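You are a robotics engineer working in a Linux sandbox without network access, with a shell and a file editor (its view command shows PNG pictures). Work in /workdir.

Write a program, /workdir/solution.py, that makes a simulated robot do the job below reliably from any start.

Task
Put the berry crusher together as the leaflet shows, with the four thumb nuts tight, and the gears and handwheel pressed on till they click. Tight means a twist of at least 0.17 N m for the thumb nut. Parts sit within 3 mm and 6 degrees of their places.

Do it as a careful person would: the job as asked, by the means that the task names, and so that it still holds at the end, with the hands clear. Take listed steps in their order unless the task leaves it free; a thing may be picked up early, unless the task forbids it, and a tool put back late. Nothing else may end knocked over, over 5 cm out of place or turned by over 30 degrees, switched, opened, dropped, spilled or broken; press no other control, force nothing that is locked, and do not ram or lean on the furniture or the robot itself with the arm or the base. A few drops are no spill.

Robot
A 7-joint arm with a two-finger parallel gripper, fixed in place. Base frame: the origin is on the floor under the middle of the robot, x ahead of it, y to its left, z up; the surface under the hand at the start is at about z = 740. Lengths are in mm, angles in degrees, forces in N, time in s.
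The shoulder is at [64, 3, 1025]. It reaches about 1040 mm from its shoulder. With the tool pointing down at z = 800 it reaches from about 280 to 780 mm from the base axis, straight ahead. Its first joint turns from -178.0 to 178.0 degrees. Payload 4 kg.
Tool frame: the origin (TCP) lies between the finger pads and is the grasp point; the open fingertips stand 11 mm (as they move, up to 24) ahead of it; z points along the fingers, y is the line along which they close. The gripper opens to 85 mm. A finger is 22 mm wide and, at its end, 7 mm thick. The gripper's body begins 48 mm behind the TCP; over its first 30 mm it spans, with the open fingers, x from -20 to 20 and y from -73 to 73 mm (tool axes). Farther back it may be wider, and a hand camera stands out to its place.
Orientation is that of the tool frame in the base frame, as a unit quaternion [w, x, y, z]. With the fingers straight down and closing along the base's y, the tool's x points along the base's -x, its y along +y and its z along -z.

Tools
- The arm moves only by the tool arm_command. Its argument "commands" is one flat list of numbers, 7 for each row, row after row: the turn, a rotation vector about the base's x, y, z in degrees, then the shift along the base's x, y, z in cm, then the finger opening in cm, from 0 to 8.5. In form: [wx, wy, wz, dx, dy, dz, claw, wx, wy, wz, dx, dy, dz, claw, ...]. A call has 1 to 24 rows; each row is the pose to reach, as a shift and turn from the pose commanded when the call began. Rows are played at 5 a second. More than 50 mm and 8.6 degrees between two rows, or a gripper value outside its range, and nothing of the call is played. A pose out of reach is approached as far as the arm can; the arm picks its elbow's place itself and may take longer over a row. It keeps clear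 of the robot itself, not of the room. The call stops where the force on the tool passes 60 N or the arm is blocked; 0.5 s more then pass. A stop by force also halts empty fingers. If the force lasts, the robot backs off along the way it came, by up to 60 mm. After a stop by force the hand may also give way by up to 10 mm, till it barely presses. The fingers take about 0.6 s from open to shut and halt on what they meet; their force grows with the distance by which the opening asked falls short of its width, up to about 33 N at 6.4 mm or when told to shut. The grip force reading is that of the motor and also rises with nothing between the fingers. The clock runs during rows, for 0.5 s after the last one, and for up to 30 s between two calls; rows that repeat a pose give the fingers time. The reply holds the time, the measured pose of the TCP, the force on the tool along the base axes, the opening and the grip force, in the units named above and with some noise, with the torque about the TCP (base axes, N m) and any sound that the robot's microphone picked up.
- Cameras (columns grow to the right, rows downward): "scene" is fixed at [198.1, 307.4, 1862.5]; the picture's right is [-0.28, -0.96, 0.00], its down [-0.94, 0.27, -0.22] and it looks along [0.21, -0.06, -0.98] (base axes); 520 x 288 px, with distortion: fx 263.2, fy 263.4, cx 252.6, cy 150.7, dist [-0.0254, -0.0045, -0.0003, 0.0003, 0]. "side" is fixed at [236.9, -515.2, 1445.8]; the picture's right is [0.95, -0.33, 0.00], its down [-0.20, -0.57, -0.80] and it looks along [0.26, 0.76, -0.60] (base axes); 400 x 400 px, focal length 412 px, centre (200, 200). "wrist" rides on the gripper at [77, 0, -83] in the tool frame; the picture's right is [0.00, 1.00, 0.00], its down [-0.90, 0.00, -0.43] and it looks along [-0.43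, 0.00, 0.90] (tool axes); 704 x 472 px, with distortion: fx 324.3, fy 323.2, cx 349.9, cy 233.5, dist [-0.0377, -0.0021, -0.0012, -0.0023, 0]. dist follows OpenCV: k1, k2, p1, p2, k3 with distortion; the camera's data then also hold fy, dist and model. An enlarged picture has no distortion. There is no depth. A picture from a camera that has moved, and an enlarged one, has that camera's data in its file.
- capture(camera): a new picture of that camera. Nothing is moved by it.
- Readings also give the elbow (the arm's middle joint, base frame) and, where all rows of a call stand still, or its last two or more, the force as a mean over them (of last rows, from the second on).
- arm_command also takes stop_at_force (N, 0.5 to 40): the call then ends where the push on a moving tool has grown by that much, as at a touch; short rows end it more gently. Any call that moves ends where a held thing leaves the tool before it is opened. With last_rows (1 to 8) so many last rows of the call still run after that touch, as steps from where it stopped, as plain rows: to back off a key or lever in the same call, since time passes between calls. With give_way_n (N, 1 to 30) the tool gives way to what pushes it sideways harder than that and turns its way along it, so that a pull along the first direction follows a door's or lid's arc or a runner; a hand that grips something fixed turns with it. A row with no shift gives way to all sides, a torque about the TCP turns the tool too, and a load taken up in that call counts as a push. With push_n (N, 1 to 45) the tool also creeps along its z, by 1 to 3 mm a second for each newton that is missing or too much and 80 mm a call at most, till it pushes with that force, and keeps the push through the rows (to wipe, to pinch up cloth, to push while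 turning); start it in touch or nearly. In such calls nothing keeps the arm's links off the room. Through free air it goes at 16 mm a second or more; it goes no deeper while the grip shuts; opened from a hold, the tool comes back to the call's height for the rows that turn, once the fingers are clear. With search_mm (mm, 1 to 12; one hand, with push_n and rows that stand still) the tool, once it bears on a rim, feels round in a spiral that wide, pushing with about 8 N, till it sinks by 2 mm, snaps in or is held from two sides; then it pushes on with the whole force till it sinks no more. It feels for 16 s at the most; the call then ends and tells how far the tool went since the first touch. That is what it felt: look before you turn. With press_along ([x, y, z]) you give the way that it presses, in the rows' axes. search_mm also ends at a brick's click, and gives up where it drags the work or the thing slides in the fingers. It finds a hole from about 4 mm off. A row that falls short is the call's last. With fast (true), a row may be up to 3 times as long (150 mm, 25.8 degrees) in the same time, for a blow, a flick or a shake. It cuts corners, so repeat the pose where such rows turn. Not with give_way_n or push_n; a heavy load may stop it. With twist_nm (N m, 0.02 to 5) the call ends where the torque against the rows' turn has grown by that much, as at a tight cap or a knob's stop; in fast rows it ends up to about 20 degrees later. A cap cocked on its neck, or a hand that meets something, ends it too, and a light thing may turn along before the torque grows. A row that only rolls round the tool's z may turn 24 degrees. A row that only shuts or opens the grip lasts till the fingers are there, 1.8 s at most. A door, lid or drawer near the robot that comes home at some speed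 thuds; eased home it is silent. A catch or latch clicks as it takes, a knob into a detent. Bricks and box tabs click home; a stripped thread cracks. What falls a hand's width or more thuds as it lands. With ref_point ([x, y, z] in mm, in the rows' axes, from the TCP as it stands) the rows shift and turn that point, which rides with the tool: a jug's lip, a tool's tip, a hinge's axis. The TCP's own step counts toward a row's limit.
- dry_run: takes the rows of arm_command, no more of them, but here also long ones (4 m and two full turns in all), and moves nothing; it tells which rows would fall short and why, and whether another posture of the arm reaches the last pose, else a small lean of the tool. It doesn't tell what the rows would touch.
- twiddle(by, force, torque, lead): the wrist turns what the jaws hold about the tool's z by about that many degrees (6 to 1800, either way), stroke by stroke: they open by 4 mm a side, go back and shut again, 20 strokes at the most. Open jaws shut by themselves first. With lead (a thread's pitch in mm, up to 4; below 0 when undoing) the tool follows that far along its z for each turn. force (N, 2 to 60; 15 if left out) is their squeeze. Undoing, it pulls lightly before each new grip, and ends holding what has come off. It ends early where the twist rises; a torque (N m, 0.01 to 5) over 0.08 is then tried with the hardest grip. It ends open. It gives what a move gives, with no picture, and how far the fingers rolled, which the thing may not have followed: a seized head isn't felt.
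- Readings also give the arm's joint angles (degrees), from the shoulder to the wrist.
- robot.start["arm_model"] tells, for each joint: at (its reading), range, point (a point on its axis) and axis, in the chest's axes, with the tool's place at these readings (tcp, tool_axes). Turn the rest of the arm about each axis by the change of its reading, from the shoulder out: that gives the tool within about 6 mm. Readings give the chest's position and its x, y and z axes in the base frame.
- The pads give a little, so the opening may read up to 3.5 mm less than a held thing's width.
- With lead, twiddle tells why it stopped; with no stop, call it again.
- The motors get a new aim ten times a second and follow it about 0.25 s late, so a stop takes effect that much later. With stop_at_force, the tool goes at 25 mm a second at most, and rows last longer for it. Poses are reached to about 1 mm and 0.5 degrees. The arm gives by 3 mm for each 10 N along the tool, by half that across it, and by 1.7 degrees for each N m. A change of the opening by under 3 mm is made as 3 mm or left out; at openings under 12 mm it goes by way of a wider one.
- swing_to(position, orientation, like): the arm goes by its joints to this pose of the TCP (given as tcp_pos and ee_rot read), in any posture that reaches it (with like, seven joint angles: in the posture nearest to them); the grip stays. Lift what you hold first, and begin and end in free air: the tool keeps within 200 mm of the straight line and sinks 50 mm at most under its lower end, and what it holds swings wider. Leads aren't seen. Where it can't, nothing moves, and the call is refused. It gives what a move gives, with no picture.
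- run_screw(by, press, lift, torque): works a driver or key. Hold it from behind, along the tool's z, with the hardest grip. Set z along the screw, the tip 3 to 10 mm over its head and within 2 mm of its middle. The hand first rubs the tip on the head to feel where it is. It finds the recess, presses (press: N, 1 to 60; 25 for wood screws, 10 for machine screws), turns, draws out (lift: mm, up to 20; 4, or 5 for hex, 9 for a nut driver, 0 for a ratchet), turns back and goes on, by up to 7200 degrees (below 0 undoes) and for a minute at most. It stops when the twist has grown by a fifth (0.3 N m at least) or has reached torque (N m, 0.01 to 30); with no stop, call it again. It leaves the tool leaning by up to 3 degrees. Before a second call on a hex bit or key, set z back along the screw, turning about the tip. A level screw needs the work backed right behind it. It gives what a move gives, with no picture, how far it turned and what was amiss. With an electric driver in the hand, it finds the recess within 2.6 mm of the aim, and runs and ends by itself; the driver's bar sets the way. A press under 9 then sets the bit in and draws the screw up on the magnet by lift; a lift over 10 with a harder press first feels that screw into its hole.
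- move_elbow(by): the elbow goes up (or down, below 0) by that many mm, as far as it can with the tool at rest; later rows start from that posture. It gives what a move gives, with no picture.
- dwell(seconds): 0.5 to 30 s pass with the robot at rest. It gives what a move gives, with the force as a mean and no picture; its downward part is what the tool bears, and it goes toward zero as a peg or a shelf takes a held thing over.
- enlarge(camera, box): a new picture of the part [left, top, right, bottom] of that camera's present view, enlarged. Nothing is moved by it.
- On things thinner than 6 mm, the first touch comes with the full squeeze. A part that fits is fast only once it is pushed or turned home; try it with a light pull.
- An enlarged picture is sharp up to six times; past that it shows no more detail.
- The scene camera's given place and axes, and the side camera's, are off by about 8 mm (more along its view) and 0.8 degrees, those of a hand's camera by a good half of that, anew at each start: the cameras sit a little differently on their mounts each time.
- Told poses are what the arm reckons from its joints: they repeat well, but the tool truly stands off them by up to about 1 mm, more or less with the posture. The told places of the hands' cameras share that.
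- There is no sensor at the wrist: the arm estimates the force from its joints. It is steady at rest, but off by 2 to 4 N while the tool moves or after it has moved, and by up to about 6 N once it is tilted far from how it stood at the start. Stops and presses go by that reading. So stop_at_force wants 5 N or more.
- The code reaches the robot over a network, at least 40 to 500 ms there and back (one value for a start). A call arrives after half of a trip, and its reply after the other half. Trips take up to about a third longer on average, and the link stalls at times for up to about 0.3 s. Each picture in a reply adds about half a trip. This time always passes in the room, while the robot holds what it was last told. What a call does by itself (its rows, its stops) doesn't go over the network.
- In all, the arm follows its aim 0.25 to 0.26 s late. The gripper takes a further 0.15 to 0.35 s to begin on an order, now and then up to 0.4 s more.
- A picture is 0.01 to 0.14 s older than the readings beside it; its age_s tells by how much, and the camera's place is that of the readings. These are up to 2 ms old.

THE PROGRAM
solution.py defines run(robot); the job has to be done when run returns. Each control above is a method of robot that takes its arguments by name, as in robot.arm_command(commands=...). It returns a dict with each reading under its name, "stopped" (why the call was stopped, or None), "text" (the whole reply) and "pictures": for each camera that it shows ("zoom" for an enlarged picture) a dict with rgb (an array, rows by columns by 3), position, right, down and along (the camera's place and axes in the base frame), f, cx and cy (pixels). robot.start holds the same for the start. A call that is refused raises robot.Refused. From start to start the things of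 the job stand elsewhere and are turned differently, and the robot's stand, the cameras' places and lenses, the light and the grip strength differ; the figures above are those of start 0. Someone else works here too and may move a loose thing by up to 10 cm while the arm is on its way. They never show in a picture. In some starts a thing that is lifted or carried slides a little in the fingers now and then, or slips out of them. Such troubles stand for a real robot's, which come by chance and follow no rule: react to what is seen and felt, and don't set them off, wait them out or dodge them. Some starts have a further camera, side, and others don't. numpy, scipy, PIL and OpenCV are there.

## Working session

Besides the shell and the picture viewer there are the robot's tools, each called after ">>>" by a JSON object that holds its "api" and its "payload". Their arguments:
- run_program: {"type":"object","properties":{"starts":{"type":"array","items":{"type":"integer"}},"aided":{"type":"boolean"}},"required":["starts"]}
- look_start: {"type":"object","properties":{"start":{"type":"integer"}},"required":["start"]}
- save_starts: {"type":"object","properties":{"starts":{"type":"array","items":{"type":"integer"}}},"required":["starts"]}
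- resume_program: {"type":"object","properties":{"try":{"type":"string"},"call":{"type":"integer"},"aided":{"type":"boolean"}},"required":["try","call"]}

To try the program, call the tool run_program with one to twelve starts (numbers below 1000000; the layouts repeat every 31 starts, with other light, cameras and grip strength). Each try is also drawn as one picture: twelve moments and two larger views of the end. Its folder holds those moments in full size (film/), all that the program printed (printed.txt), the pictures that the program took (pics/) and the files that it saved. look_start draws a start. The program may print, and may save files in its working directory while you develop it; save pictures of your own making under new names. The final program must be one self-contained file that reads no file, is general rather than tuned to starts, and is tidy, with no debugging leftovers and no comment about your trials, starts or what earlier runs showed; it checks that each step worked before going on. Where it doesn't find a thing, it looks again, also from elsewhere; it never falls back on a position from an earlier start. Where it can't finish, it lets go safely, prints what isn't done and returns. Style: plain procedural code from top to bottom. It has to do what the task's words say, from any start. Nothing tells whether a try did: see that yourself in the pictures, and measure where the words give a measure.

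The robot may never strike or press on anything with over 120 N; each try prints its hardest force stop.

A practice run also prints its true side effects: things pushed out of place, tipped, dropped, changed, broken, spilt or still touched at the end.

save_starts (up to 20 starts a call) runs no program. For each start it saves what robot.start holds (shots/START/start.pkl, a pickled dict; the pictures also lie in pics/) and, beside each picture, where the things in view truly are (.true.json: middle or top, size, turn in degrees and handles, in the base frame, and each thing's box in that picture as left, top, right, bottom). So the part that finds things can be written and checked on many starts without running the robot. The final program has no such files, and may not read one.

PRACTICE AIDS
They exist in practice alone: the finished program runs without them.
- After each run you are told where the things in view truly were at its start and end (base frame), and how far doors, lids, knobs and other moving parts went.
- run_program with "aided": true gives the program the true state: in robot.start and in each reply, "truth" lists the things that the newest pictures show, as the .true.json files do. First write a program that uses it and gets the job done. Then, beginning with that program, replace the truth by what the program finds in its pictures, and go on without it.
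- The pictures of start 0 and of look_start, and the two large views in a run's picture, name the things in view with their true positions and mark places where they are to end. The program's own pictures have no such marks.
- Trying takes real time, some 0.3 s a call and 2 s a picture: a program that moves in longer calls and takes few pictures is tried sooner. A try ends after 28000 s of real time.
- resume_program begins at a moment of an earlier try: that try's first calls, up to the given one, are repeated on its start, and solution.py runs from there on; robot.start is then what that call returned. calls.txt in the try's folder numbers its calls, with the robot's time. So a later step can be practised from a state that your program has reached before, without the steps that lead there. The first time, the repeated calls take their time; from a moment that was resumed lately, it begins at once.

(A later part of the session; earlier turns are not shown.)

```bash
cd /workdir && cat src/10_geom.py src/20_solids.py src/50_motion.py
```

```text
"""Assemble the berry crusher as its leaflet shows.

Every part is a small solid model whose edges are fitted to pictures of the wrist camera.
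A pose is a 4 x 4 matrix in the base frame; lengths are in mm and angles in degrees.
"""
import heapq
from contextlib import suppress
from itertools import islice, product
from types import SimpleNamespace

import cv2
import numpy as np
from scipy import ndimage
from scipy.optimize import least_squares
from scipy.spatial.transform import Rotation

X, Y, Z = np.eye(3)
S = SimpleNamespace()


# ---------------------------------------------------------------- geometry

def unit(v):
    v = np.asarray(v, float)
    return v / np.maximum(np.linalg.norm(v, axis=-1, keepdims=True), 1e-12)


def norm(v):
    return float(np.linalg.norm(v))


def wrap(angle, period=360.0):
    return (angle + period / 2) % period - period / 2


def rotation(vector):
    return cv2.Rodrigues(np.radians(np.asarray(vector, float)))[0]


def rotation_vector(matrix):
    return Rotation.from_matrix(matrix[:3, :3]).as_rotvec(degrees=True)


def pose(place=(0, 0, 0), axes=None):
    T = np.eye(4)
    T[:3, 3] = place
    if axes is not None:
        T[:3, :3] = axes
    return T


def shift(x=0.0, y=0.0, z=0.0):
    return pose((x, y, z))


def turn(axis, angle):
    return pose(axes=rotation(np.asarray(axis) * angle))


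def flat_pose(x, y, z, yaw):
    return shift(x, y, z) @ turn(Z, yaw)


def inverse(T):
    return pose(-T[:3, :3].T @ T[:3, 3], T[:3, :3].T)


def apply(T, points):
    return np.asarray(points, float) @ T[:3, :3].T + T[:3, 3]


def heading(v):
    return float(np.degrees(np.arctan2(v[1], v[0])))


def direction(angle):
    return np.array([np.cos(np.radians(angle)), np.sin(np.radians(angle)), 0.0])


def angle_between(a, b):
    return float(np.degrees(np.arccos(np.clip(unit(a) @ unit(b), -1, 1))))


# ---------------------------------------------------------------- solid models

def prism(outline, axis, low, high):
    """A convex solid, given as its two end polygons."""
    outline = np.array(outline, float)
    return np.array([np.insert(outline, axis, level, axis=1) for level in (low, high)])


def box(x0, x1, y0, y1, z0, z1):
    return prism([(x0, y0), (x1, y0), (x1, y1), (x0, y1)], 2, z0, z1)


def circle(radius, middle=(0, 0), sides=32):
    a = np.arange(sides) * 2 * np.pi / sides
    return np.column_stack([np.cos(a), np.sin(a)]) * radius + middle


def cylinder(radius, low, high, middle=(0, 0), axis=2, sides=32):
    return prism(circle(radius, middle, sides), axis, low, high)


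def ring(radius, z, middle=(0, 0), sides=20):
    return np.insert(circle(radius, middle, sides), 2, z, axis=1)


def mirrored(solids, *axes):
    for axis in axes:
        solids = solids + [s * (1 - 2 * np.eye(3)[axis]) for s in solids]
    return solids


def planes_of(solid):
    """Outward normals and offsets of the side faces, then of the two ends."""
    low, high = solid
    ahead = np.roll(solid, -1, axis=1)
    normals = np.vstack([np.cross(ahead[1] - low, high - ahead[0]),
                         np.cross(solid - solid.mean(1, keepdims=True), ahead - solid).sum(1)])
    on = np.vstack([low, low[0], high[0]])
    normals = unit(normals)
    normals *= np.sign(((on - solid.mean((0, 1))) * normals).sum(1))[:, None]
    return normals, (normals * on).sum(1)


def inside(planes, points, margin=0.0):
    hit = np.zeros(len(points), bool)
    for normals, offsets in planes:
        hit |= (points @ normals.T - offsets < margin).all(1)
    return hit


def hidden(planes, points, eye):
    """Which points lie behind one of the solids, as seen from the eye."""
    rays = unit(eye - points)
    far = np.linalg.norm(eye - points, axis=1)
    out = np.zeros(len(points), bool)
    for normals, offsets in planes:
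        rate = rays @ normals.T
        t = (offsets - 0.03 - points @ normals.T) / np.where(abs(rate) < 1e-9, 1e-9, rate)
        enter = np.where(rate < 0, t, 0).max(1).clip(0)
        leave = np.minimum(np.where(rate > -1e-9, t, np.inf).min(1), far)
        out |= leave - enter > 0.25
    return out


def make_model(solids, loops=(), step=3.0, walls=None):
    """Sample the edges of a union of solids and of closed lines. Other things meet its walls, where these differ.

    The points of a long edge share its errors, so each of them weighs less.
    """
    planes = [planes_of(s) for s in solids]
    edges = []
    for solid, (normals, _) in zip(solids, planes):
        n = solid.shape[1]
        for i in range(n):
            j = (i + 1) % n
            edges += [(solid[0, i], solid[0, j], normals[i], normals[n]),
                      (solid[1, i], solid[1, j], normals[i], normals[n + 1]),
                      (solid[0, j], solid[1, j], normals[i], normals[j])]
    for loop in loops:
        edges += [(a, b, np.zeros(3), np.zeros(3)) for a, b in zip(loop, np.roll(loop, -1, axis=0))]
    rows, weights = [], []
    for a, b, first, second in edges:
        length = norm(b - a)
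        count = max(1, round(length / step), min(4, int(length * 1.5 / step)))
        weights += [min(1, np.sqrt(10 / max(length, 1)))] * count
        rows += [(a + (b - a) * (k + 0.5) / count, unit(b - a), first, second) for k in range(count)]
    points, tangents, first, second = np.array(rows).transpose(1, 0, 2)
    bend = (first * second).sum(1, keepdims=True)
    past_first = inside(planes, points + 0.2 * unit(first - second * bend) - 0.02 * second)
    past_second = inside(planes, points + 0.2 * unit(second - first * bend) - 0.02 * first)
    covered = inside(planes, points + 0.2 * unit(first + second))
    keep = ~first.any(1) | ~(past_first | past_second) | (covered & (past_first != past_second))
    corners = np.vstack([s.reshape(-1, 3) for s in solids or walls])
    return SimpleNamespace(corners=corners, low=corners.min(0), high=corners.max(0), planes=planes,
                           walls=[planes_of(s) for s in walls] if walls else planes,
                           points=points[keep], tangents=tangents[keep], first=first[keep], second=second[keep],
                           smooth=bend[keep, 0] > 0.9, weights=np.array(weights)[keep])


def placed_planes(planes, T):
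    return [(n @ T[:3, :3].T, d + n @ (T[:3, :3].T @ T[:3, 3])) for n, d in planes]


# ---------------------------------------------------------------- moving the arm

class Trouble(Exception):
    """A step did not go as it should."""


class Hopeless(Exception):
    """The job cannot be finished."""


def take_readings(reply):
    if 'tcp_pos' in reply:
        w, x, y, z = reply['ee_rot']
        S.tool = pose(reply['tcp_pos'], Rotation.from_quat([x, y, z, w]).as_matrix())
        S.force, S.moment = np.array(reply['contact_force'], float), np.array(reply['moment'], float)
        S.width = reply['width']
        S.joints = np.array(reply['joint angles'], float)
    if any(line.startswith('heard') and ('snap' in line or 'click' in line) for line in reply['text'].splitlines()):
        S.fastened = True
    return reply


def read_arm(start):
    arm = start['arm_model']
    shoulder, elbow, wrist = (np.array(arm['point'][i]) for i in (1, 3, 5))
    S.shoulder = np.array(start['chest position']) + (*arm['point'][0][:2], shoulder[2])
    S.upper_arm, S.forearm, S.hand = norm(elbow - shoulder), norm(wrist - elbow), norm(arm['tcp'] - wrist)


def posture(T):
    """Joint angles for a tool pose with the elbow up, and the reach (mm) that is left to spare."""
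    wrist = T[:3, 3] - S.hand * T[:3, 2] - S.shoulder
    a, b, d = S.upper_arm, S.forearm, norm(wrist)
    lift = np.degrees(np.arccos(np.clip((a * a + d * d - b * b) / (2 * a * d), -1, 1)))
    bend = np.degrees(np.arccos(np.clip((d * d - a * a - b * b) / (2 * a * b), -1, 1)))
    swing, lean = heading(wrist), angle_between(wrist, Z) - lift
    M = (rotation(Z * swing) @ rotation(Y * (lean + bend))).T @ T[:3, :3] @ rotation(Z * 180)
    roll, pitch = -heading(M[:, 2]), angle_between(M[:, 2], Z)
    if abs(roll) > 90 and pitch < 40:
        roll, pitch = wrap(roll + 180), -pitch
    spin = -heading((rotation(Y * -pitch) @ rotation(Z * roll) @ M)[:, 0])
    return np.array([swing, lean, 0, bend, roll, pitch, spin]), a + b - d


def strain(T):
    """Zero for a comfortable pose, growing toward the arm's limits; infinite beyond them."""
    q, spare = posture(T)
    if spare < 6 or q[3] > 141 or abs(q[4]) > 135 or abs(q[5]) > 113 or abs(q[6]) > 168 or abs(q[0]) > 168:
        return np.inf
    return float(np.sum(np.maximum([(35 - spare) / 15, (q[3] - 132) / 8, (q[5] - 100) / 12, (abs(q[6]) - 145) / 20,
                                    (20 - q[5]) / 20 * min(1, abs(q[4]) / 20)], 0)))


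def hand_pose(place, roll, lean=(0, 0)):
    """A tool pose by its roll (0: camera outward) and its lean (outward, to the left) from straight down."""
    bearing = heading(np.asarray(place) - S.shoulder)
    return pose(place, rotation(Z * bearing) @ rotation((lean[1], -lean[0], 0)) @ rotation(Z * roll) @ rotation(X * 180))


def tool_pose(q):
    """The tool's pose in a posture with the elbow up."""
    swing, lean, _, bend, roll, pitch, spin = q
    upper, fore = (rotation(Z * swing) @ rotation(Y * angle) for angle in (lean, lean + bend))
    axes = fore @ rotation(Z * -roll) @ rotation(Y * pitch) @ rotation(Z * (180 - spin))
    return pose(S.shoulder + S.upper_arm * upper[:, 2] + S.forearm * fore[:, 2] + S.hand * axes[:, 2], axes)


def line(start, end, step=45.0, angle=8.0):
    """Poses along the straight way from one tool pose to another."""
    offset, spin = end[:3, 3] - start[:3, 3], rotation_vector(end[:3, :3] @ start[:3, :3].T)
    count = int(max(1, np.ceil(norm(offset) / step), np.ceil(norm(spin) / angle)))
    return [pose(start[:3, 3] + offset * t, rotation(spin * t) @ start[:3, :3]) for t in np.arange(1, count + 1) / count]


def raised(T, by):
    return shift(z=by) @ T


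def play(poses, **options):
    """Run through tool poses at the present opening; gives the last reply."""
    for first in range(0, len(poses), 20):
        chunk = poses[first:first + 20]
        rows = [[*rotation_vector(T[:3, :3] @ S.aim[:3, :3].T), *(T[:3, 3] - S.aim[:3, 3]) / 10, S.opening / 10]
                for T in chunk]
        reply = take_readings(S.robot.arm_command(commands=np.round(rows, 4).ravel().tolist(), **options))
        cut_short = reply['stopped'] or 'out of reach' in reply['text']
        S.aim = S.tool if cut_short else chunk[-1]
        if cut_short:
            break
    return reply


def go(*targets, step=45.0):
    """Straight moves through free air."""
    poses = [S.aim]
    for T in targets:
        poses += line(poses[-1], T, step)
    reply = play(poses[1:] + poses[-1:])
    if not reply['stopped'] and norm(S.force) < 20 and 3 < norm(S.tool[:3, 3] - targets[-1][:3, 3]) < 40:
        log('   resync', S.tool[:3, 3] - targets[-1][:3, 3], S.force)
        S.aim = S.tool
        reply = play(line(S.aim, targets[-1], step) + [targets[-1]])
    if reply['stopped'] or norm(S.tool[:3, 3] - targets[-1][:3, 3]) > 8:
        raise Trouble(f"the hand did not get through ({reply['stopped'] or 'out of reach'})")


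def set_opening(opening):
    S.opening = float(np.clip(opening, 0, 85))
    return play([S.aim] * 3)


def within_reach(T):
    """The pose itself, or the nearest one toward the shoulder that the arm can take."""
    for _ in range(60):
        if posture(T)[1] >= 12:
            break
        T = pose(-5 * direction(heading(T[:3, 3] - S.shoulder))) @ T
    return T


def lifted(T, level):
    """The pose raised toward a level, as far as the wrist allows."""
    poses = (within_reach(raised(T, up)) for up in np.arange(level - T[2, 3], 0, -20))
    return next((P for P in poses if abs(posture(P)[0][5]) < 112), T)


def arc(start, end):
    """Poses on the way that the joints take, which keeps all of them within their ranges."""
    a, b = posture(start)[0], posture(end)[0]
    near = S.joints[6] + (S.joints[4] - a[4]) * np.cos(np.radians(a[5]))
    a[6] = near + wrap(a[6] - near)
    count = int(norm((b - a) * (2, 2, 0, 1.5, 1, 1, 1)) / 7) + 1
    return [tool_pose(a + (b - a) * t) for t in np.arange(1, count + 1) / count]


def swing(T):
    """Go to a pose in free air in the posture with the elbow up."""
    x, y, z, w = Rotation.from_matrix(T[:3, :3]).as_quat().tolist()
    take_readings(S.robot.swing_to(position=T[:3, 3].tolist(), orientation=[w, x, y, z], like=posture(T)[0].tolist()))
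    S.aim = S.tool


def unwind():
    """Raise the empty hand and bring the elbow back up, where many moves have let it drift aside."""
    if abs(wrap(S.joints[2])) > 50:
        above = hand_pose(S.shoulder * (1, 1, 0) + 480 * direction(heading(S.aim[:3, 3] - S.shoulder)) + (S.bench + 380) * Z, 0)
        play(line(S.aim, lifted(S.aim, S.bench + 300)))
        play(line(S.aim, pose(above[:3, 3], S.aim[:3, :3])))
        log('   UNWIND', S.joints, S.tool[2, 3] - S.bench)
        with suppress(S.robot.Refused):
            swing(above)


def creep(T, way, run, tolerance):
    """Come to a pose along a way in short steps, aiming off sideways as far as the arm's friction asks.

    Gives that offset.
    """
    offset = np.zeros(3)
    for _ in range(4):
        for left in np.linspace(run, 0, 4):
            P = pose(-way * left) @ T
            go(pose(offset) @ P)
            error = P[:3, 3] - S.tool[:3, 3]
            error -= way * (error @ way)
            if left:
                offset = (offset + 0.6 * error * (left < run)).clip(-2, 2)
        if norm(error) < tolerance:
            break
        offset = (offset + 0.6 * error).clip(-2, 2)
    return offset
```

```bash
cd /workdir && cat src/70_plan.py src/75_handle.py
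```

```text
# ---------------------------------------------------------------- choosing grasps

def grasp(point, bearing, tilt, floor, width, cost=0.0, tipping=0.0, past=None):
    """A tool pose in a part's own axes, with the pads on a point and their lowest corner on the level floor.

    The fingers close square to the bearing and tilt about that line; past sets how far that corner lies beyond the point.
    They come in the pose pick and hold in the pose G, which differ where their closing tips the part.
    """
    sin, cos = np.sin(np.radians(tilt)), np.cos(np.radians(tilt))
    drop = point[2] - floor
    tip = np.array([0, 0, (drop - 11 * abs(sin)) / cos])
    if past is not None:
        tip = np.array([np.sign(tilt) * (past * cos + drop * abs(sin) - 11), 0, drop * cos - past * abs(sin)])
    G, pick = (pose(point) @ turn(Z, bearing) @ turn(X, lean) @ turn(Y, tilt) @ turn(X, 180) @ pose(tip - fingertip(width) * Z)
               for lean in (0, tipping))
    return SimpleNamespace(G=G, pick=pick, width=width, tilt=tilt, side=-Z, cost=cost + abs(tilt) / 25 + abs(tipping) / 6)


def wall_grasps(half_x, half_y, top):
    """Grasps on the four thin walls of an open box."""
    grasps = []
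    for side, across, along in ((0, half_y, half_x), (180, half_y, half_x), (90, half_x, half_y), (270, half_x, half_y)):
        for offset, flip, tipping in product((0, -0.3, 0.3, -0.6, 0.6), (1, -1), (0, 8, 16, 24)):
            point = apply(turn(Z, side), (offset * along, across, top - 6))
            grasps += [grasp(point, side + 90 - 90 * flip, tilt, top - 19, 3, 8 * abs(offset), -flip * tipping)
                       for tilt in (0, -8, 8, -16, 16, -25, 25, -35, 35)]
    return grasps


def grasps_for(name):
    tilts = (0, -8, 8, -16, 16, -24, 24, -32, 32, -40, 40)
    if name == 'pan':
        return wall_grasps(51.4, 68.4, 40)
    if name == 'hopper':
        return wall_grasps(71.7, 64.7, 88)
    if name == 'bearing':
        return [grasp((0, 0, 15), b, t, floor, width, floor / 4 - 1)
                for b, width in ((90, 20.8), (270, 20.8), (0, 36), (180, 36)) for t in tilts for floor in (4, 7.5)]
    if name == 'bar':
        return [grasp((0, y, 10), b, t, floor, 19.6, floor / 4 - 0.75 + abs(y) / 7)
                for b in (90, 270) for t in tilts for floor in (3, 7) for y in (0, -12, 12, -30, 30, -48, 48)]
    if name == 'guard':
        return [grasp((0, 0, 35), b, t, 25, 5.8, abs(t) / 10 + abs(tipping), tipping=tipping)
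                for b in (0, 180) for t in tilts for tipping in (0, -5, 5, -10, 10)]
    if name == 'nut':
        return [grasp((0, 0, 13), b, t, floor, 25.1, floor / 4 - 1) for b in range(0, 360, 15) for t in tilts[:9] for floor in (4, 7)]
    if 'roller' in name:
        return [grasp((6, 0, 0), b, t, floor, 39, abs(t) / 12 + (floor + 10) / 3, tipping) for b in (0, 180) for t in tilts
                for floor, tipping in ((-10, 0), (-8, -12), (-8, 12), (-5, -22), (-5, 22))]
    floor, width = (7.5, 23.4) if name == 'wheel' else (12.8, 24)
    grasps = [grasp((0, 0, 18), b, t, floor, width, past=100 / abs(t) - 0.4 if t else None)
              for b in range(0, 360, 15) for t in (0, -22, 22, -30, 30, -38, 38, -46, 46)]
    points = S.kinds[name].model.points
    handle = points[points[:, 2] > 25]
    return [g for g in grasps if gap(hand_model(width + 16), apply(inverse(g.G), handle)) > 8]


def pinch_grasps(thing):
    """Grasps for a part on any of its sides. Each names the side on which it can set the part down."""
    kind, side = thing.kind, lying_side(thing.kind, thing.T)
    M, grasps = rest_pose(kind, side), []
    for (axis, width, point), half in product(pinches_across(kind, side), (90, -90)):
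        bearing, point = heading(M[:3, :3] @ axis) + half, apply(M, point)
        cost = norm(point[:2]) / 20
        ways = [(-Z, grasp(point, bearing, tilt, max(point[2] - 8, 1.5) + more, width, cost + more / 4, tipping))
                for tilt, tipping, more in product((0, -20, 20, -40, 40), (0, -8, 8, -16, 16), (0, 3, 6))]
        for tilt in (-45, 45, -35, 35, -55, 55):
            down, (cos, sin, _) = -np.sign(tilt) * direction(bearing), direction(abs(tilt))
            depth = ((apply(M, kind.model.corners) - point) @ down).max()
            ways.append((down, grasp(point, bearing, tilt, max(point[2] - 11 * sin - 4, 1.5), width,
                                     cost + abs(abs(tilt) - 45) / 10 - abs(tilt) / 25, past=max(22 * cos - depth + 1.5, 11 * cos - 4))))
        for down, g in ways:
            g.G, g.pick, g.side = inverse(M) @ g.G, inverse(M) @ g.pick, (down @ M[:3, :3]).round(6)
            if gap(hand_model(width + 6), apply(inverse(g.G), kind.model.points)) > 1:
                grasps.append(g)
    return grasps


def hand_model(opening):
    key = round(opening)
    if key not in S.hands:
        S.hands[key] = make_model(hand_solids(key), step=4)
    return S.hands[key]


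def gap(model, points):
    """About the least distance from the points to a model, if under 30 mm; below zero inside it."""
    points = points[((points > model.low - 30) & (points < model.high + 30)).all(1)]
    return min([30.0] + [(points @ n.T - d).max(1).min() for n, d in model.walls if len(points)])


def clearance(model, T, but=None):
    """How far a model in this pose stays from the known things."""
    least = 30.0
    for thing in S.things:
        if thing is not but and thing is not S.held:
            M, other = inverse(thing.T) @ T, thing.kind.model
            corners = apply(M, box(*np.column_stack([model.low, model.high]).ravel()).reshape(-1, 3))
            if (corners.min(0) < other.high + 30).all() and (corners.max(0) > other.low - 30).all():
                least = min(least, gap(other, apply(M, model.points)), gap(model, apply(inverse(M), other.points)))
    return least


def bench_room(T, opening):
    """The room that the hand's body has to spare over the bench; none if the fingertips would touch."""
    corners = hand_model(opening).corners
    heights = apply(T, corners)[:, 2] - S.bench
    return heights[corners[:, 2] < -20].min() - 8 if heights.min() > 1 else 0.0


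def crowding(T, opening, but=None):
    """The price of the hand's nearness to things in a pose; infinite where it would touch."""
    room = bench_room(T, opening)
    if room > 1:
        room = min(room, clearance(hand_model(opening), T, but))
    return 3 * max(0, 1 - room / 6) ** 2 if room > 1 else np.inf


def pick_options(things, grasps):
    """Ways to take one of these things, each with its opening and its price, the cheapest first."""
    queue = []
    for thing, g in product(things, grasps):
        T = thing.T @ g.pick
        cost = g.cost + max(strain(T), strain(T @ shift(z=-70)), strain(raised(T, 50)))
        cost += 4 * sum(norm((T - other)[:3, 3]) < 15 and norm(rotation_vector(T @ inverse(other))) < 12 for other in S.shunned)
        if cost < np.inf and angle_between(T[:3, 2], -Z) < 61:
            queue.append((cost, len(queue), SimpleNamespace(**vars(g), thing=thing, opening=None)))
    heapq.heapify(queue)
    while queue:
        cost, order, option = heapq.heappop(queue)
        if option.opening:
            yield cost, option
            continue
        T = option.thing.T @ option.pick
        middle = middle_of(option.thing.kind, option.thing.T)[None]
        cost += 1.5 * hidden(cover_for(T, option.thing), middle, (T @ S.mount)[:3, 3])[0]
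        for rank, extra in enumerate((20, 13, 9) if option.width < 10 else (16, 10, 6)):
            opening = option.width + extra
            price = crowding(T, opening, option.thing) + 0.4 * rank
            if price < np.inf and all(crowding(T @ shift(z=-back), opening, option.thing) < np.inf for back in (20, 45, 70)):
                heapq.heappush(queue, (cost + price, order + rank / 3, SimpleNamespace(**{**vars(option), 'opening': opening})))
                if price < 0.4 * rank + 0.4:
                    break


def leaving_price(T, opening, thing):
    """The price of opening the hand in a pose and drawing it back; infinite where that cannot be done."""
    price = crowding(T, opening, thing) if strain(T @ shift(z=-30)) < np.inf else np.inf
    clear = price < np.inf and all(crowding(T @ shift(z=-back), opening, thing) < np.inf for back in (20, 45))
    return price if clear else np.inf


def best_plan(options, places_for, back=50 * Z, spare=14):
    """The cheapest pair of a pick and a place to let go; places_for(option) lists part poses with their prices."""
    best, least = None, 25.0
    for cost, option in options:
        if cost > least - 1.5:
            break
        places = [(price + max(strain(place @ option.G), strain(pose(back) @ place @ option.G)), place)
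                  for place, price in places_for(option)]
        for price, place in sorted(places, key=lambda entry: entry[0]):
            if cost + price < least:
                T = place @ option.G
                total = cost + price + leaving_price(T, release_opening(option, spare), option.thing)
                if total < least and crowding(pose(back) @ T, option.width, option.thing) < np.inf:
                    best, least = (option, place), total
    return best


def free_spots(thing):
    """A few points on the bench, well within reach and far from other things; the best first."""
    others = [footprint(other.kind, other.T) for other in S.things if other is not thing]
    enough, ranked, spots = 60 + abs(thing.kind.model.corners[:, :2]).max(), [], []
    for x, y in product(range(-450, 451, 20), repeat=2):
        spot = apply(S.frame, (x, y, 0))[:2]
        radius, inward = norm(spot - S.shoulder[:2]), cv2.pointPolygonTest(S.used_bench, spot.tolist(), True)
        if 380 < radius < 640 and inward > 15:
            room = min(enough, inward + 50, *(-cv2.pointPolygonTest(other, spot.tolist(), True) for other in others))
            ranked.append((abs(radius - 520) / 8 + norm(spot - thing.T[:2, 3]) / 10 - room, spot))
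    for _, spot in sorted(ranked, key=lambda entry: entry[0]):
        if len(spots) < 6 and all(norm(spot - other) > 70 for other in spots):
            spots.append(spot)
    return spots


def free_places(thing, spot, side):
    """The poses on this side and over this spot in which a thing would stand clear of all others, with their prices."""
    places = []
    for yaw in range(0, 360, 30):
        T = flat_pose(*spot, S.bench, yaw) @ rest_pose(thing.kind, side)
        room = clearance(thing.kind.model, T, thing)
        if room > 10 and all(cv2.pointPolygonTest(S.used_bench, p, True) > -15 for p in footprint(thing.kind, T)[:, 0].tolist()):
            places.append((T, (30 - room) / 10))
    return places


def ways_aside(thing, turns):
    """Pairs of a pick and a free place that leave a part so many quarter turns from upright."""
    kind = thing.kind
    grasps = [g for g in grasps_for(kind.name) + pinch_grasps(thing) if turns_left(kind, g.side) == turns
              and bench_room(raised(rest_pose(kind, g.side), S.bench) @ g.G, release_opening(g, 14)) > 1]
    options = list(islice(pick_options([thing], grasps), 40))
    for spot in free_spots(thing) if options else ():
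        places = {side: free_places(thing, spot, np.array(side)) for side in {tuple(option.side) for _, option in options}}
        while plan := best_plan(options, lambda option: places[tuple(option.side)]):
            yield plan
            places = {side: [entry for entry in entries if entry[0] is not plan[1]] for side, entries in places.items()}


def plan_aside(thing, plan_onward):
    """A pick and a free place for a part, from where it can be turned further upright or plan_onward finds a way."""
    for turns in range(turns_left(thing.kind, lying_side(thing.kind, thing.T)) + 1):
        for plan in islice(ways_aside(thing, turns), 40):
            now, thing.T = thing.T, plan[1]
            leads_on = plan_onward([thing]) or turns and next(ways_aside(thing, turns - 1), None)
            thing.T = now
            if leads_on:
                return plan


def release_opening(held, spare=5):
    return max(held.width + spare, 13)


def headroom(T):
    """How far the hand in this pose, and its load, stay from the bench and from the known things."""
    bodies = [(hand_model(S.width), T), (S.held.kind.model, T @ S.held.grip)] if S.held else [(hand_model(85), T)]
    return min(min(clearance(model, P), apply(P, model.corners)[:, 2].min() - S.bench - 5) for model, P in bodies)


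def route(T, floor=0.0):
    """The lowest way to a pose, up, round and down, that stays clear of things. A load is kept low all along."""
    best, most = None, -np.inf
    for level in np.arange(max(S.bench + floor, min(S.aim[2, 3], T[2, 3])), S.bench + floor + 440, 40):
        start = lifted(S.aim, level)
        poses = [start] + arc(start, lifted(T, level))
        room = min(map(headroom, poses))
        if room > most:
            best, most = poses, room
        if room > 18:
            break
    if S.held:
        sinks = [next(down for down in range(0, 600, 12) if headroom(raised(P, -down - 12)) < 20 or strain(raised(P, -down - 12)) == np.inf)
                 for P in best]
        best = [raised(P, -down) for P, down in zip(best, ndimage.minimum_filter1d(sinks, 3))]
    return best + [T]


def travel(T, floor=0.0, opening=None):
    """Go to a pose by a clear way; the fingers take a new opening once the hand has risen."""
    if not S.held:
        unwind()
    poses = route(T, floor)
    if opening is not None and opening != S.opening:
        go(poses[0])
        S.opening = opening
    go(*poses)


# ---------------------------------------------------------------- taking and carrying

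FIRM_GRIP = (0.4, 0.3, 0.4, 0.4, 0.5, 0.4)


def refit(thing, views, span):
    """Fit a thing at rest to new views, within span mm of where it was; false if the last view misses it there."""
    model, cover = thing.kind.model, cover_for(thing.T, thing)
    if len(visible_edges(views[-1], model, thing.T, cover).index) < 20:
        return True
    motions = rest_motions(thing.kind, thing.T)
    spin = min(period_of(thing.kind, thing.T) / 2, 80 * span / abs(model.points).max(), 2 * span)
    T = coarse_fit(views[-1:], model, raised(thing.T, thing.level - thing.T[2, 3]), motions, (span, span, spin)[:len(motions)], cover)[0]
    motions = np.vstack([twists(T, (T[2, :3],)), rest_motions(thing.kind, T)])
    slack = (0.3, 9, 9, 9)[:len(motions)]
    T, met = fine_fit(views[-1:], model, T, motions, cover, slack=slack)
    if met > PRESENT and len(views) > 1:
        T = fine_fit(views, model, raised(T, thing.level - T[2, 3]), motions, cover, (0.7, 0.5, 0.35), slack)[0]
    log('  refit', T[:3, 3] - thing.T[:3, 3], wrap(heading(T[:3, 0]) - heading(thing.T[:3, 0])), 'z', T[2, 3] - thing.level, 'met', met)
    show(views[-1], [(model, T)], cover)
    if met > PRESENT:
        thing.T = T
    return met > PRESENT


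def pad_pose(tool):
    return tool @ shift(z=fingertip(S.width) - 8)


def holding():
    return S.held is not None and S.width > max(S.held.width - 5, 1.2) and S.opening == 0


def other_grips(view, model, cover, touched):
    """Fits of the held part as it lay before, slid down, or pushed round by a touch; each with the lead that it needs."""
    pads, before = pad_pose(view.tool), view.tool @ S.held.anchors[-1]
    motions = twists(pads, (X, Y, Z), (X, Y, Z))
    for anchor in S.held.anchors[:-1][:3]:
        yield *fine_fit([view], model, view.tool @ anchor, motions, cover, slack=FIRM_GRIP), 0.03
    down = unit(-pads[2, :3] * (1, 0, 1))
    fallen = coarse_fit([view], model, pose(pads[:3, :3] @ down * 6) @ before, twists(pads, (down,)), (6,), cover)[0]
    yield *fine_fit([view], model, fallen, motions, cover, slack=(1, 0.3, 1, 0.4, 1.5, 0.4)), 0.05
    for spin in (0, -12, 12, -25, 25) if touched else ():
        pushed = displaced(before, motions[4:5], [spin])
        for spans in ((8, 10, 7), (1.5, 2, 2)):
            pushed = coarse_fit([view], model, pushed, motions[[0, 2, 4]], spans, cover)[0]
        yield *fine_fit([view], model, pushed, motions, cover, slack=(2, 0.3, 2, 0.4, 3, 0.4)), 0.12


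def watch_grip(view, touched=False):
    """Measure how the held part lies in the fingers. Only edges that showed before can tell that it has moved."""
    thing, pads = S.held, pad_pose(view.tool)
    if not holding():
        raise Trouble(f'the {thing.kind.name} is not in the fingers')
    model, before = thing.kind.model, view.tool @ thing.anchors[-1]
    cover, motions = cover_for(before), twists(pads, (X, Y, Z), (X, Y, Z))
    T, met = fine_fit([view], model, before, motions, cover, slack=FIRM_GRIP)
    if thing.shown:
        known = SimpleNamespace(**{**vars(model), 'weights': model.weights * np.mean(thing.shown, 0) ** 2})
        kept, met = fine_fit([view], known, before, motions, cover, (0.5, 0.35), FIRM_GRIP)
        rivals = [(rival_met - lead, rival_met, rival) for rival, rival_met, lead in other_grips(view, known, cover, touched or met < 0.5)
                  if rival_met - lead > met and advantage(view, known, rival, kept, cover) > 0.3]
        if rivals:
            log('    moved', met, [r[1] for r in rivals])
            _, met, T = max(rivals, key=lambda entry: entry[0])
            thing.anchors.append(inverse(view.tool) @ T)
    D = inverse(pads) @ T @ inverse(before) @ pads; log('  grip', D[:3, 3].round(1), rotation_vector(D).round(1), met)
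    show(view, [(model, T)], cover)
    edges = matched_edges(view, model, T, 0.35, cover)
    if edges and len(edges.index) >= 20:
        if met < 0.3:
            raise Trouble(f'the {thing.kind.name} is not in the fingers as it should be')
        thing.shown.append(np.mean(thing.shown, 0) if thing.shown else np.zeros(len(model.points)))
        thing.shown[-1][edges.index] = edges.met
    thing.T, thing.grip = T, inverse(view.tool) @ T


def frame_seen(view):
    """The frame's pose as this view shows it, free of what the arm's posture adds."""
    cover = [plane for thing in S.things[1:] if thing.seated or thing is S.held
             for plane in placed_planes(thing.kind.model.walls, thing.T)]
    motions = twists(raised(S.frame, 90), (X, Y, Z), (Z,))
    F, met = fine_fit([view], S.kinds['frame'].model, S.frame, motions, cover, slack=(1, 1, 1, 0.2))
    log('  frame', (inverse(S.frame) @ F)[:3, 3], heading(F[:3, 0]) - heading(S.frame[:3, 0]), met)
    show(view, [(S.kinds['frame'].model, F)], cover)
    return F if met > 0.3 else S.frame


def take(option, lift=40 * Z):
    """Go to a loose thing, look at it on the way down, grip it and lift it."""
    thing, planned = option.thing, option.thing.T
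    views = []

    def target():
        turns = period_of(thing.kind, planned) > 90
        return (thing.T if turns else pose(thing.T[:3, 3], planned[:3, :3])) @ option.pick

    def check(span):
        views.append(look())
        if not refit(thing, views, span):
            forget(thing)
            raise Trouble(f'the {thing.kind.name} is not where it was')

    travel(target() @ shift(z=-70), opening=option.opening)
    check(8)
    go(target() @ shift(z=-32))
    check(2)
    if advance(target(), step=6)['stopped']:
        S.shunned.append(target())
        forget(thing)
        raise Trouble(f'the fingers met something on their way to the {thing.kind.name}')
    check(2)
    set_opening(0)
    log('  closed', S.width, 'off', (inverse(S.tool) @ target())[:3, 3])
    drift = inverse(pad_pose(S.tool)) @ pad_pose(target())
    squared = shift(drift[0, 3], 0, drift[2, 3]) @ turn(Y, rotation_vector(drift)[1])
    thing.grip = pad_pose(np.eye(4)) @ squared @ inverse(pad_pose(target() @ inverse(option.pick) @ option.G)) @ thing.T
    thing.anchors, thing.shown, thing.home = [thing.grip], [], thing.T
    thing.width, thing.side, S.held = option.width, option.side, thing
    watch_grip(look())
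    go(pose(lift) @ S.aim, step=15)


def advance(aim, force=8, step=3):
    """Go on to a pose till something is touched."""
    return play(line(S.aim, aim, step) + [aim], stop_at_force=force)


def let_go(opening, back=45):
    thing = S.held
    thing.T = S.tool @ thing.grip
    set_opening(opening)
    S.held = None
    reply = play(line(S.aim, S.aim @ shift(z=-back), 15) + [S.aim @ shift(z=-back)])
    if reply['stopped']:
        forget(thing)
        raise Trouble(f'the hand caught on its way back from the {thing.kind.name}')
    return thing


def set_down(place):
    """Put the held part on the bench."""
    travel(raised(place, 25) @ inverse(S.held.grip))
    watch_grip(look())
    go(raised(place, 10) @ inverse(S.held.grip))
    advance(raised(place, -1.5) @ inverse(S.held.grip))
    thing = let_go(S.held.width + 14)
    thing.T, thing.level = place, place[2, 3]
    if not refit(thing, [look()], 6):
        forget(thing)


def put_away():
    """Set the held part down at a free place."""
    thing = S.held
    thing.T = S.tool @ thing.grip
    places = [(place, price + rank) for rank, spot in enumerate(free_spots(thing)) for place, price in free_places(thing, spot, thing.side)]
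    places += [(thing.home, 12)] * (thing.home[2, 3] < S.bench + thing.kind.rest + 3)
    tools = [raised(place, 8) @ inverse(thing.grip) for place, _ in places]
    prices = [price + strain(T) + leaving_price(T, thing.width + 14, thing) for T, (_, price) in zip(tools, places)]
    if min(prices, default=np.inf) == np.inf:
        raise Trouble(f'there is no room to put the {thing.kind.name} down')
    set_down(places[int(np.argmin(prices))][0])
```

```bash
cd /workdir && cat src/80_steps.py src/90_run.py src/67_lost.py
```

```text
# ---------------------------------------------------------------- fitting a part

NUDGES = ((0, 0), (0, 0), (1, 0), (-1, 0), (0, 1), (0, -1), (1.3, 1), (-1.3, -1), (1.3, -1), (-1.3, 1))


def make_steps():
    """The leaflet's steps. A part enters along its seat's z and first meets the others at the distance entry.

    It may be let go up to the distance drop before its seat, and has to be lined up within the tolerance.
    """
    def step(name, seat, entry, tolerance, spins=(0, 180), axis=Z, drop=0):
        return SimpleNamespace(name=name, seat=seat, entry=entry, tolerance=tolerance, drop=drop, axis=axis,
                               spins=[turn(axis, spin) for spin in spins], fastens=spins is round_about)

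    def on_shaft(x, y):
        return shift(x, y, ROLLER_Z) @ turn(Y, 90)

    sides, round_about = list(product((-1, 1), repeat=2)), range(0, 360, 15)
    return [step('pan', shift(z=5), 92, 1.0),
            *[step('bearing', shift(a * WALL_X, -b * ROLLER_Y, 70), 27, 0.45) for a, b in sides],
            step('blue roller', shift(0, ROLLER_Y, ROLLER_Z), 26, 0.6, range(-50, 51, 10), X),
            step('red roller', shift(0, -ROLLER_Y, ROLLER_Z), 26, 0.6, range(-60, 61, 5), X),
            *[step('guard', shift(0, y, 56), 41, 0.5, drop=28) for y in (47.8, -47.8)],
            *[step('bar', shift(x, 0, WALL_TOP), 35, 0.6, drop=12) for x in (-WALL_X, WALL_X)],
            *[step('nut', shift(a * WALL_X, -b * STUD_Y, 119), 13, 0.6, round_about) for a, b in sides],
            step('blue gear', on_shaft(81, ROLLER_Y), 21, 0.5, round_about),
            step('red gear', on_shaft(81, -ROLLER_Y), 41, 0.5, round_about),
            step('wheel', on_shaft(102, -ROLLER_Y), 20, 0.5, round_about),
            step('hopper', shift(z=113), 26, 0.8)]


def outward(step):
    return S.frame[:3, :3] @ step.seat[:3, 2]


def seat_places(step, option):
    """The poses in which the hand may leave a part at its seat, with their prices."""
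    if step.name == 'nut' and option.tilt:
        return []
    places = [(raised(S.frame @ step.seat, up) @ spin, up / 4) for spin in step.spins for up in range(0, step.drop + 1, 2)]
    return [(place, price + (1 + place[2, 0]) * (step.name == 'wheel')) for place, price in places]


def off_seat(step, T):
    """How far (mm) and how askew (degrees) a part in this pose is from its seat."""
    offset = inverse(S.frame @ step.seat) @ T
    askew = angle_between(offset[:3, :3] @ step.axis, step.axis)
    if len(step.spins) == 2:
        askew = min(norm(rotation_vector(spin @ offset)) for spin in step.spins)
    return norm(offset[:3, 3]), askew


def way_out(step, T):
    """The move that gets a part in this pose clear: back along its way in, or else up."""
    offset = apply(inverse(S.frame @ step.seat), T[:3, 3])
    if norm(offset[:2]) < 12 and offset[2] < step.entry + 10:
        return outward(step) * (step.entry + 22 - offset[2])
    return 40 * Z


def fetch(step):
    """Take a part for a step; gives the pose at its seat, in the frame's axes.

    A part that lies badly is only set down in a better way, and None is given.
    """
    def plan_onward(things):
        return best_plan(pick_options(things, grasps), lambda option: seat_places(step, option), outward(step) * (step.entry + 32), 5)

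    grasps, things = grasps_for(step.name), loose(step.name)
    things = [thing for thing in things if thing.stray] or things
    plan = plan_onward(things)
    aside = None if plan else next(filter(None, (plan_aside(thing, plan_onward) for thing in things)), None)
    if not plan and not aside:
        forget(things[0])
        raise Trouble(f'the {step.name} cannot be reached')
    option, place = plan or aside
    log('PLAN' if plan else 'ASIDE', step.name, option.tilt, option.opening, option.cost, option.side, (inverse(S.frame) @ place @ option.G)[:3, 2:].T)
    take(option, way_out(step, option.thing.T))
    if plan:
        return pose(step.seat[:3, 3], S.frame[:3, :3].T @ place[:3, :3])
    set_down(place)


def line_up(step, place, nudge):
    """Bring the held part to just before the entry; gives its goal, and the offset that the arm's aim needs."""
    def sight():
        view = look()
        watch_grip(view)
        return frame_seen(view) @ pose(step.seat[:3, :2] @ nudge) @ place

    out = outward(step)
    go(pose(out * (step.entry + 15)) @ sight() @ inverse(S.held.grip))
    goal = sight()
    for _ in range(3):
        offset = creep(pose(out * (step.entry + 3)) @ goal @ inverse(S.held.grip), -out, 10, step.tolerance)
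        goal = sight()
        error = np.cross(S.held.T[:3, 3] - goal[:3, 3], out)
        log('  lined', inverse(S.frame)[:3, :3] @ (S.held.T[:3, 3] - goal[:3, 3]), rotation_vector(inverse(goal) @ S.held.T))
        if norm(error) < step.tolerance + 0.35:
            break
    return goal, offset


def insert(step, place):
    """Bring the held part into its seat; where it catches, draw it back and try a little aside."""
    out, hand = outward(step), hand_model(release_opening(S.held))
    slack = {'nut': 9, 'blue gear': 6, 'red gear': 6, 'wheel': 6}.get(step.name, 3)
    travel(pose(out * (step.entry + 32)) @ S.frame @ place @ inverse(S.held.grip))
    for attempt, nudge in enumerate(NUDGES):
        mesh = turn(Z, 7 * (attempt % 3) * (step.name == 'red gear'))
        goal, offset = line_up(step, place @ mesh, nudge)
        goals = (pose(out * up) @ goal for up in range(step.drop + 6))
        goal = next((G for G in goals if clearance(hand, G @ inverse(S.held.grip)) > 1), None)
        if goal is None:
            go(pose(out * 15) @ S.aim)
            raise Trouble(f'the {step.name} lies badly in the fingers')
        advance(pose(offset - out) @ goal @ inverse(S.held.grip))
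        watch_grip(look(), touched=True)
        short, askew = (S.held.T[:3, 3] - goal[:3, 3]) @ out, angle_between(S.held.T[:3, 2], goal[:3, 2])
        log('  LOWERED' if short < slack and askew < 3.5 else '  CAUGHT', inverse(S.frame)[:3, :3] @ (S.held.T[:3, 3] - goal[:3, 3]), askew, 'up', (goal[:3, 3] - (S.frame @ place)[:3, 3]) @ out)
        if short < slack and askew < 3.5:
            return
        height = (S.tool @ S.held.anchors[0] - S.frame @ place)[:3, 3] @ out
        go(pose(out * (step.entry + 22 - height)) @ S.aim, step=6)
    raise Trouble(f'the {step.name} does not go in')


def press_home(step):
    """Push a gear or the wheel along its shaft, harder each time, till it snaps on."""
    start = S.tool
    for depth, force in ((14, 20), (22, 30), (30, 40)):
        if S.fastened:
            break
        advance(pose(-outward(step) * depth) @ start, force, 2)
        log('  pressed', S.frame[:3, :3].T @ S.force, S.fastened)
        go(pose(outward(step) * ((S.tool - start)[:3, 3] @ outward(step))) @ start, step=6)
    if not S.fastened:
        raise Trouble(f'the {step.name} does not click')


def screw_down():
    """Turn a nut that sits on its stud until it stays tight."""
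    level = S.tool[2, 3]
    for torque in (0.3,) * 7 + (0.22,) * 3:
        reply = take_readings(S.robot.twiddle(by=1800, force=15, torque=torque, lead=1.0))
        S.aim, S.opening = S.tool, S.width
        S.fastened = 'twist' in (reply['stopped'] or '') and reply['fingers rolled'] < 25
        if S.fastened or S.tool[2, 3] < level - 11:
            break
    if not S.fastened:
        raise Trouble('the nut does not get tight')


def sits_well(step, T):
    distance, askew = off_seat(step, T)
    return distance < 2.9 and askew < 4.5 and (S.fastened or not step.fastens)


def check_seat(step, thing, place):
    """Measure a part that was let go; where it doesn't seem to be on its seat, it has to be found anew."""
    view = look()
    seat = frame_seen(view) @ place
    model, cover = thing.kind.model, cover_for(thing.T, thing)
    motions = twists(pose(seat[:3, 3], S.frame[:3, :3]), (X, Y, Z), (X, Y, Z))
    T = coarse_fit([view], model, seat, motions[:3], (2.5, 2.5, 2.5), cover)[0]
    T, met = fine_fit([view], model, T, motions, cover, slack=(2, 2, 1.5, 1.5, 1.5, 1.5))
    show(view, [(model, T)], cover)
    log('  SEAT', thing.kind.name, (inverse(seat) @ T)[:3, 3], rotation_vector(inverse(seat) @ T), met)
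    thing.T = S.frame @ place
    if met < PRESENT or not sits_well(step, thing.T @ inverse(seat) @ T):
        forget(thing)
        raise Trouble(f'the {thing.kind.name} is not on its seat')
    thing.seated = True


def try_step(step):
    """Bring a part to its seat, or at least into a better position."""
    find_all(S.kinds[step.name])
    if missing(S.kinds[step.name]):
        raise Hopeless(f'a {step.name} was not found')
    for thing in loose(step.name):
        if sits_well(step, thing.T):
            thing.seated = True
            return 'done'
    S.fastened = False
    place = fetch(step)
    if place is None:
        return 'more'
    insert(step, place)
    if step.name == 'nut':
        screw_down()
    elif step.fastens:
        press_home(step)
    check_seat(step, let_go(release_opening(S.held), 45 if step.seat[2, 2] > 0.5 else 65), place)
    return 'done'


def recover(step):
    """After a mishap: put a held part away or note its loss, and get the hand into the open."""
    take_readings(S.robot.dwell(seconds=2))
    S.aim = S.tool
    if S.held:
        S.held.T = S.tool @ S.held.grip
    if holding():
        advance(pose(way_out(step, S.held.T)) @ S.aim, 35, 5)
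        put_away()
        return
    if S.held:
        forget(S.held)
        S.held = None
    if headroom(S.tool) < 20:
        ways = [line(S.aim, T, 5) for T in (S.aim @ shift(z=-50), raised(S.aim, 50))]
        play(max(ways, key=lambda poses: sum(min(clearance(hand_model(S.width), T), 5) for T in poses)), stop_at_force=20)


def persist(action, step=None):
    """Do an action, anew after each mishap and for as long as it tells that more is to do."""
    reason = None
    for _ in range(14 if step else 3):
        try:
            if reason:
                recover(step)
                reason = None
            if action() != 'more':
                return
        except (Trouble, S.robot.Refused) as trouble:
            log('TROUBLE', trouble, S.width, apply(inverse(S.frame), S.tool[:3, 3]) if hasattr(S, 'frame') else '')
            reason = trouble
    raise Hopeless(reason or f'the {step.name} cannot be brought upright')


def fit_part(step):
    S.fastened, S.shunned = False, []
    persist(lambda: try_step(step), step)


# ---------------------------------------------------------------- the job

def leave(step):
    """Let go of whatever is still held, as low as can be, and take the hand clear."""
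    try:
        if S.held:
            recover(step)
    except (Trouble, S.robot.Refused):
        S.aim = S.tool
        if holding():
            advance(raised(S.aim, S.bench - S.aim[2, 3]), step=5)
            set_opening(S.held.width + 14)
    play(line(S.aim, lifted(S.aim, S.bench + 330)))


def run(robot):
    begin(robot)
    steps = make_steps()
    try:
        persist(calibrate)
        persist(survey)
        while steps:
            fit_part(steps[0])
            steps.pop(0)
        print('The berry crusher is put together.')
    except Hopeless as reason:
        print(f'Stopped: {reason}. Not fitted:', ', '.join(step.name for step in steps))
    leave(steps[0] if steps else None)
# ---------------------------------------------------------------- finding a part that was moved or has fallen

def new_colour(kind, view):
    """Pixels of a kind's colour that no known thing explains."""
    mask = colour_mask(view, kind.colour)
    for thing in S.things:
        if thing.kind.colour == kind.colour:
            hull = cv2.convexHull(project(view, apply(thing.T, thing.kind.model.corners)).astype(np.int32))
            if hull.min() > -9000:
                cv2.fillConvexPoly(mask, hull, 0)
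    return mask


def colour_blobs(kind, views, middle, reach, top):
    """The middles of the blobs in space, up to the height top, on whose colour the views agree; the likeliest first."""
    steps, levels = np.arange(-reach, reach, 4.0), np.arange(3.0, top, 8)
    votes, seen = np.zeros((2, len(levels), len(steps), len(steps)), np.float32)
    for view in views:
        colour, free = new_colour(kind, view), open_pixels(view)
        for k, z in enumerate(levels):
            pixels = project(view, np.stack(np.broadcast_arrays(middle[0] + steps, middle[1] + steps[:, None], S.bench + z), -1))
            shown = in_picture(view, pixels) * sample(free, pixels)
            votes[k] += shown * sample(colour, pixels)
            seen[k] += shown
    share = ndimage.uniform_filter(votes / np.maximum(seen, 2.4), (1, 2, 2))
    labels, count = ndimage.label(share > 0.55)
    index = np.arange(1, count + 1)
    bulk = ndimage.sum(share ** 4, labels, index) * 4 * 4 * 8 / np.prod(kind.model.high - kind.model.low)
    centres = ndimage.center_of_mass(share ** 8, labels, index)
    return [np.array([middle[0] - reach + 4 * x, middle[1] - reach + 4 * y, S.bench + 3 + 8 * z])
            for size, (z, y, x) in sorted(zip(bulk, centres), key=lambda blob: abs(np.log(blob[0]))) if 0.03 < size < 12]


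def leads(kind, views, middle, reach, top):
    """Places, each with a likely turn, where a thing may be: by its upright outline or by its colour."""
    poses = [pose(middle_of(kind, T), T[:3, :3]) for T in candidates(kind, views, middle, reach, 2, 0.6)]
    blobs = colour_blobs(kind, views, middle, reach, top)[:3] if kind.colour and kind.pinches else []
    return [pose(blob) for blob in blobs] + [T for T in poses if all(norm(T[:3, 3] - blob) > 6 for blob in blobs)]


def refined(kind, views, T, cover):
    """Fit a thing in all six degrees of freedom; gives the evidence for it, its pose and the share of edges met."""
    motions = twists(pose(middle_of(kind, T)), (X, Y, Z), (X, Y, Z))
    T = coarse_fit(views, kind.model, T, motions[:3], (3, 3, 4), cover)[0]
    T, met = fine_fit(views, kind.model, T, motions, cover, (2.5, 2, 1.5, 1, 1, 0.7, 0.5, 0.5))
    length = sum(visible_edges(view, kind.model, T, cover).weights.sum() for view in views)
    return (met - 0.35) * abs(met - 0.35) * length, T, met


def locate(kind, views, lead):
    """The best fit of a thing near a lead, on whichever side it lies or leans."""
    model, cover = kind.model, cover_for(lead)
    size = norm(model.high - model.low)
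    step, motions = min(30, 1400 / size), twists(pose(lead[:3, 3]), (X, Y, Z), (X, Y, Z))
    fits = []
    for side in kind.sides:
        M = rest_pose(kind, side)
        M[:3, 3] -= middle_of(kind, M)
        spans = (9, 9, 12, min(step, period_of(kind, M) + 1) / 2)
        guesses = [coarse_fit(views, model, lead @ turn(Z, yaw) @ M, motions[[0, 1, 2, 5]], spans, cover)
                   for yaw in np.arange(0, period_of(kind, M) or 1, step)]
        for T, _ in sorted(guesses, key=lambda fit: -fit[1])[:2]:
            leaning = coarse_fit(views, model, raised(T, 10), twists(pose(middle_of(kind, T) + 10 * Z), (Z,), (X, Y)), (18, 18, 18), cover)[0]
            fits += [refined(kind, views, start, cover) for start in (T, leaning)]
    centre = pose(middle_of(kind, np.eye(4)))
    for _ in range(2):
        best = max(fits, key=lambda fit: fit[0])[1]
        for angle in (0, 90, 180, 270) if kind.pinches else (0,):
            T = best @ centre @ turn(Y, angle) @ inverse(centre)
            for along, across, about in ((X, Y, Z), (Y, Z, X), (Z, X, Y)):
                T = coarse_fit(views, model, T, twists(T @ centre, (along, across), (about,)), (4, 4, 18), cover)[0]
            fits.append(refined(kind, views, T, cover))
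    fits.sort(key=lambda fit: -fit[0])
    log('   locate', kind.name, apply(inverse(S.frame), lead[:3, 3]).round(), [(round(f[0]), round(float(f[2]), 2), f[1][2, :3].round(1).tolist()) for f in fits[:4]])
    return fits[0]


def settled(kind, T):
    """The exact pose of a thing that is seen to rest on the bench; else its pose as seen."""
    if 'roller' in kind.name:
        T = T @ turn(X, heading(T[2, [2, 1]]) * -1)
    if kind.name == 'guard' and T[2, 2] < -0.7:
        T = T @ shift(z=40) @ turn(X, 180)
    side = lying_side(kind, T)
    M = rest_pose(kind, side)
    flat = T @ inverse(M)
    if angle_between(flat[:3, 2], Z) < 6 and abs(flat[2, 3] - S.bench) < 2:
        middle = middle_of(kind, T)
        return flat_pose(*middle[:2], S.bench, heading(flat[:3, 0])) @ M
    return T


def views_round(place):
    """Enlarged pictures of a place on the bench from three sides."""
    middle, views = np.array([*place[:2], S.bench + 35]), []
    for roll, lean in ((100, (8, -8)), (0, (-4, 0)), (-100, (8, 8))):
        poses = (viewpoint(middle, 330, roll + aside, (lean[0] + more, lean[1]))
                 for aside in (0, 35, -35) for more in (0, 8, 16, 24, -8, -16, 32))
        T = next((T for T in poses if strain(T) < np.inf and clearance(hand_model(85), T) > 15), None)
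        if T is not None:
            travel(T, 180, opening=85)
            views.append(look_closely())
    return views


def could_lie(kind, T):
    """Whether a thing in this pose rests on the bench or on other things, and not well inside them."""
    points = apply(T, kind.model.points)
    height = points[:, 2].min() - S.bench
    twin = any(other.kind is kind and norm(middle_of(kind, other.T) - middle_of(kind, T)) < 12 for other in S.things)
    return not twin and inside(cover_for(T), points, -1).mean() < 0.3 and height > -4 and min(height, clearance(kind.model, T)) < 8


def identify(kind, views, guess, enough):
    """Add a thing to the known things if the views show enough of its edges in or round about a pose; tells if they do."""
    middle, fits = middle_of(kind, guess), []
    for lead in [None] + leads(kind, views, middle, 150, 150) + [pose(middle)]:
        evidence, T, met = refined(kind, views, guess, cover_for(guess)) if lead is None else locate(kind, views, lead)
        if met > enough * kind.plainness and colour_share(kind, views, T) > 0.3 and could_lie(kind, T):
            fits.append((evidence, T, met))
            if met > 0.75 * kind.plainness:
                break
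    if fits:
        T = settled(kind, max(fits, key=lambda fit: fit[0])[1])
        log('FOUND', kind.name, apply(inverse(S.frame), middle_of(kind, T)), T[2, :3], max(fits, key=lambda fit: fit[0])[2])
        for view in views: show(view, [(kind.model, T)], cover_for(T))
        add_thing(kind, T, stray=True)
    return bool(fits)


def has_shifted(thing, views):
    """Whether the views have a good sight of a loose thing's place, and miss it there."""
    model, cover = thing.kind.model, cover_for(thing.T, thing)
    if thing.seated or thing.kind.name in ('rack', 'leaflet'):
        return False
    if sum(len(visible_edges(view, model, thing.T, cover).index) > 0.2 * len(model.points) for view in views) < 2:
        return False
    met = fine_fit(views, model, thing.T, twists(thing.T, (X, Y, Z), (Z,)), cover, (2, 1.5, 1, 0.7, 0.5), 3)[1]
    log('   there?', thing.kind.name, met)
    return met < PRESENT * thing.kind.plainness


def inspect(kind, guess, enough):
    """Look closely for a thing in and round about a pose, and for the things that it may have pushed aside."""
    views = views_round(middle_of(kind, guess))
    if len(views) < 2:
        return
    shifted = [thing for thing in S.things if has_shifted(thing, views)]
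    S.things = [thing for thing in S.things if not any(thing is other for other in shifted)]
    identify(kind, views, guess, enough)
    for thing in shifted:
        if identify(thing.kind, views, thing.T, FOUND):
            continue
        if could_lie(thing.kind, thing.T):
            S.things.append(thing)
        else:
            forget(thing)


def find_all(kind):
    """Look for things of a kind that are not where they were: round about, all over the bench, round about for less."""
    last_seen = [S.last_seen.get(kind.name, S.frame)]
    for sweep, enough in [(sweep, FOUND) for sweep in (None, *SWEEPS)] + [(None, 0.45)]:
        if missing(kind):
            guesses = leads(kind, survey_views(*sweep), S.frame[:3, 3], 620, 24)[:3] + [S.frame] if sweep else last_seen
            for guess in guesses:
                if missing(kind):
                    inspect(kind, guess, enough)


def forget(thing):
    S.things = [other for other in S.things if other is not thing]
    S.last_seen[thing.kind.name] = thing.T
```

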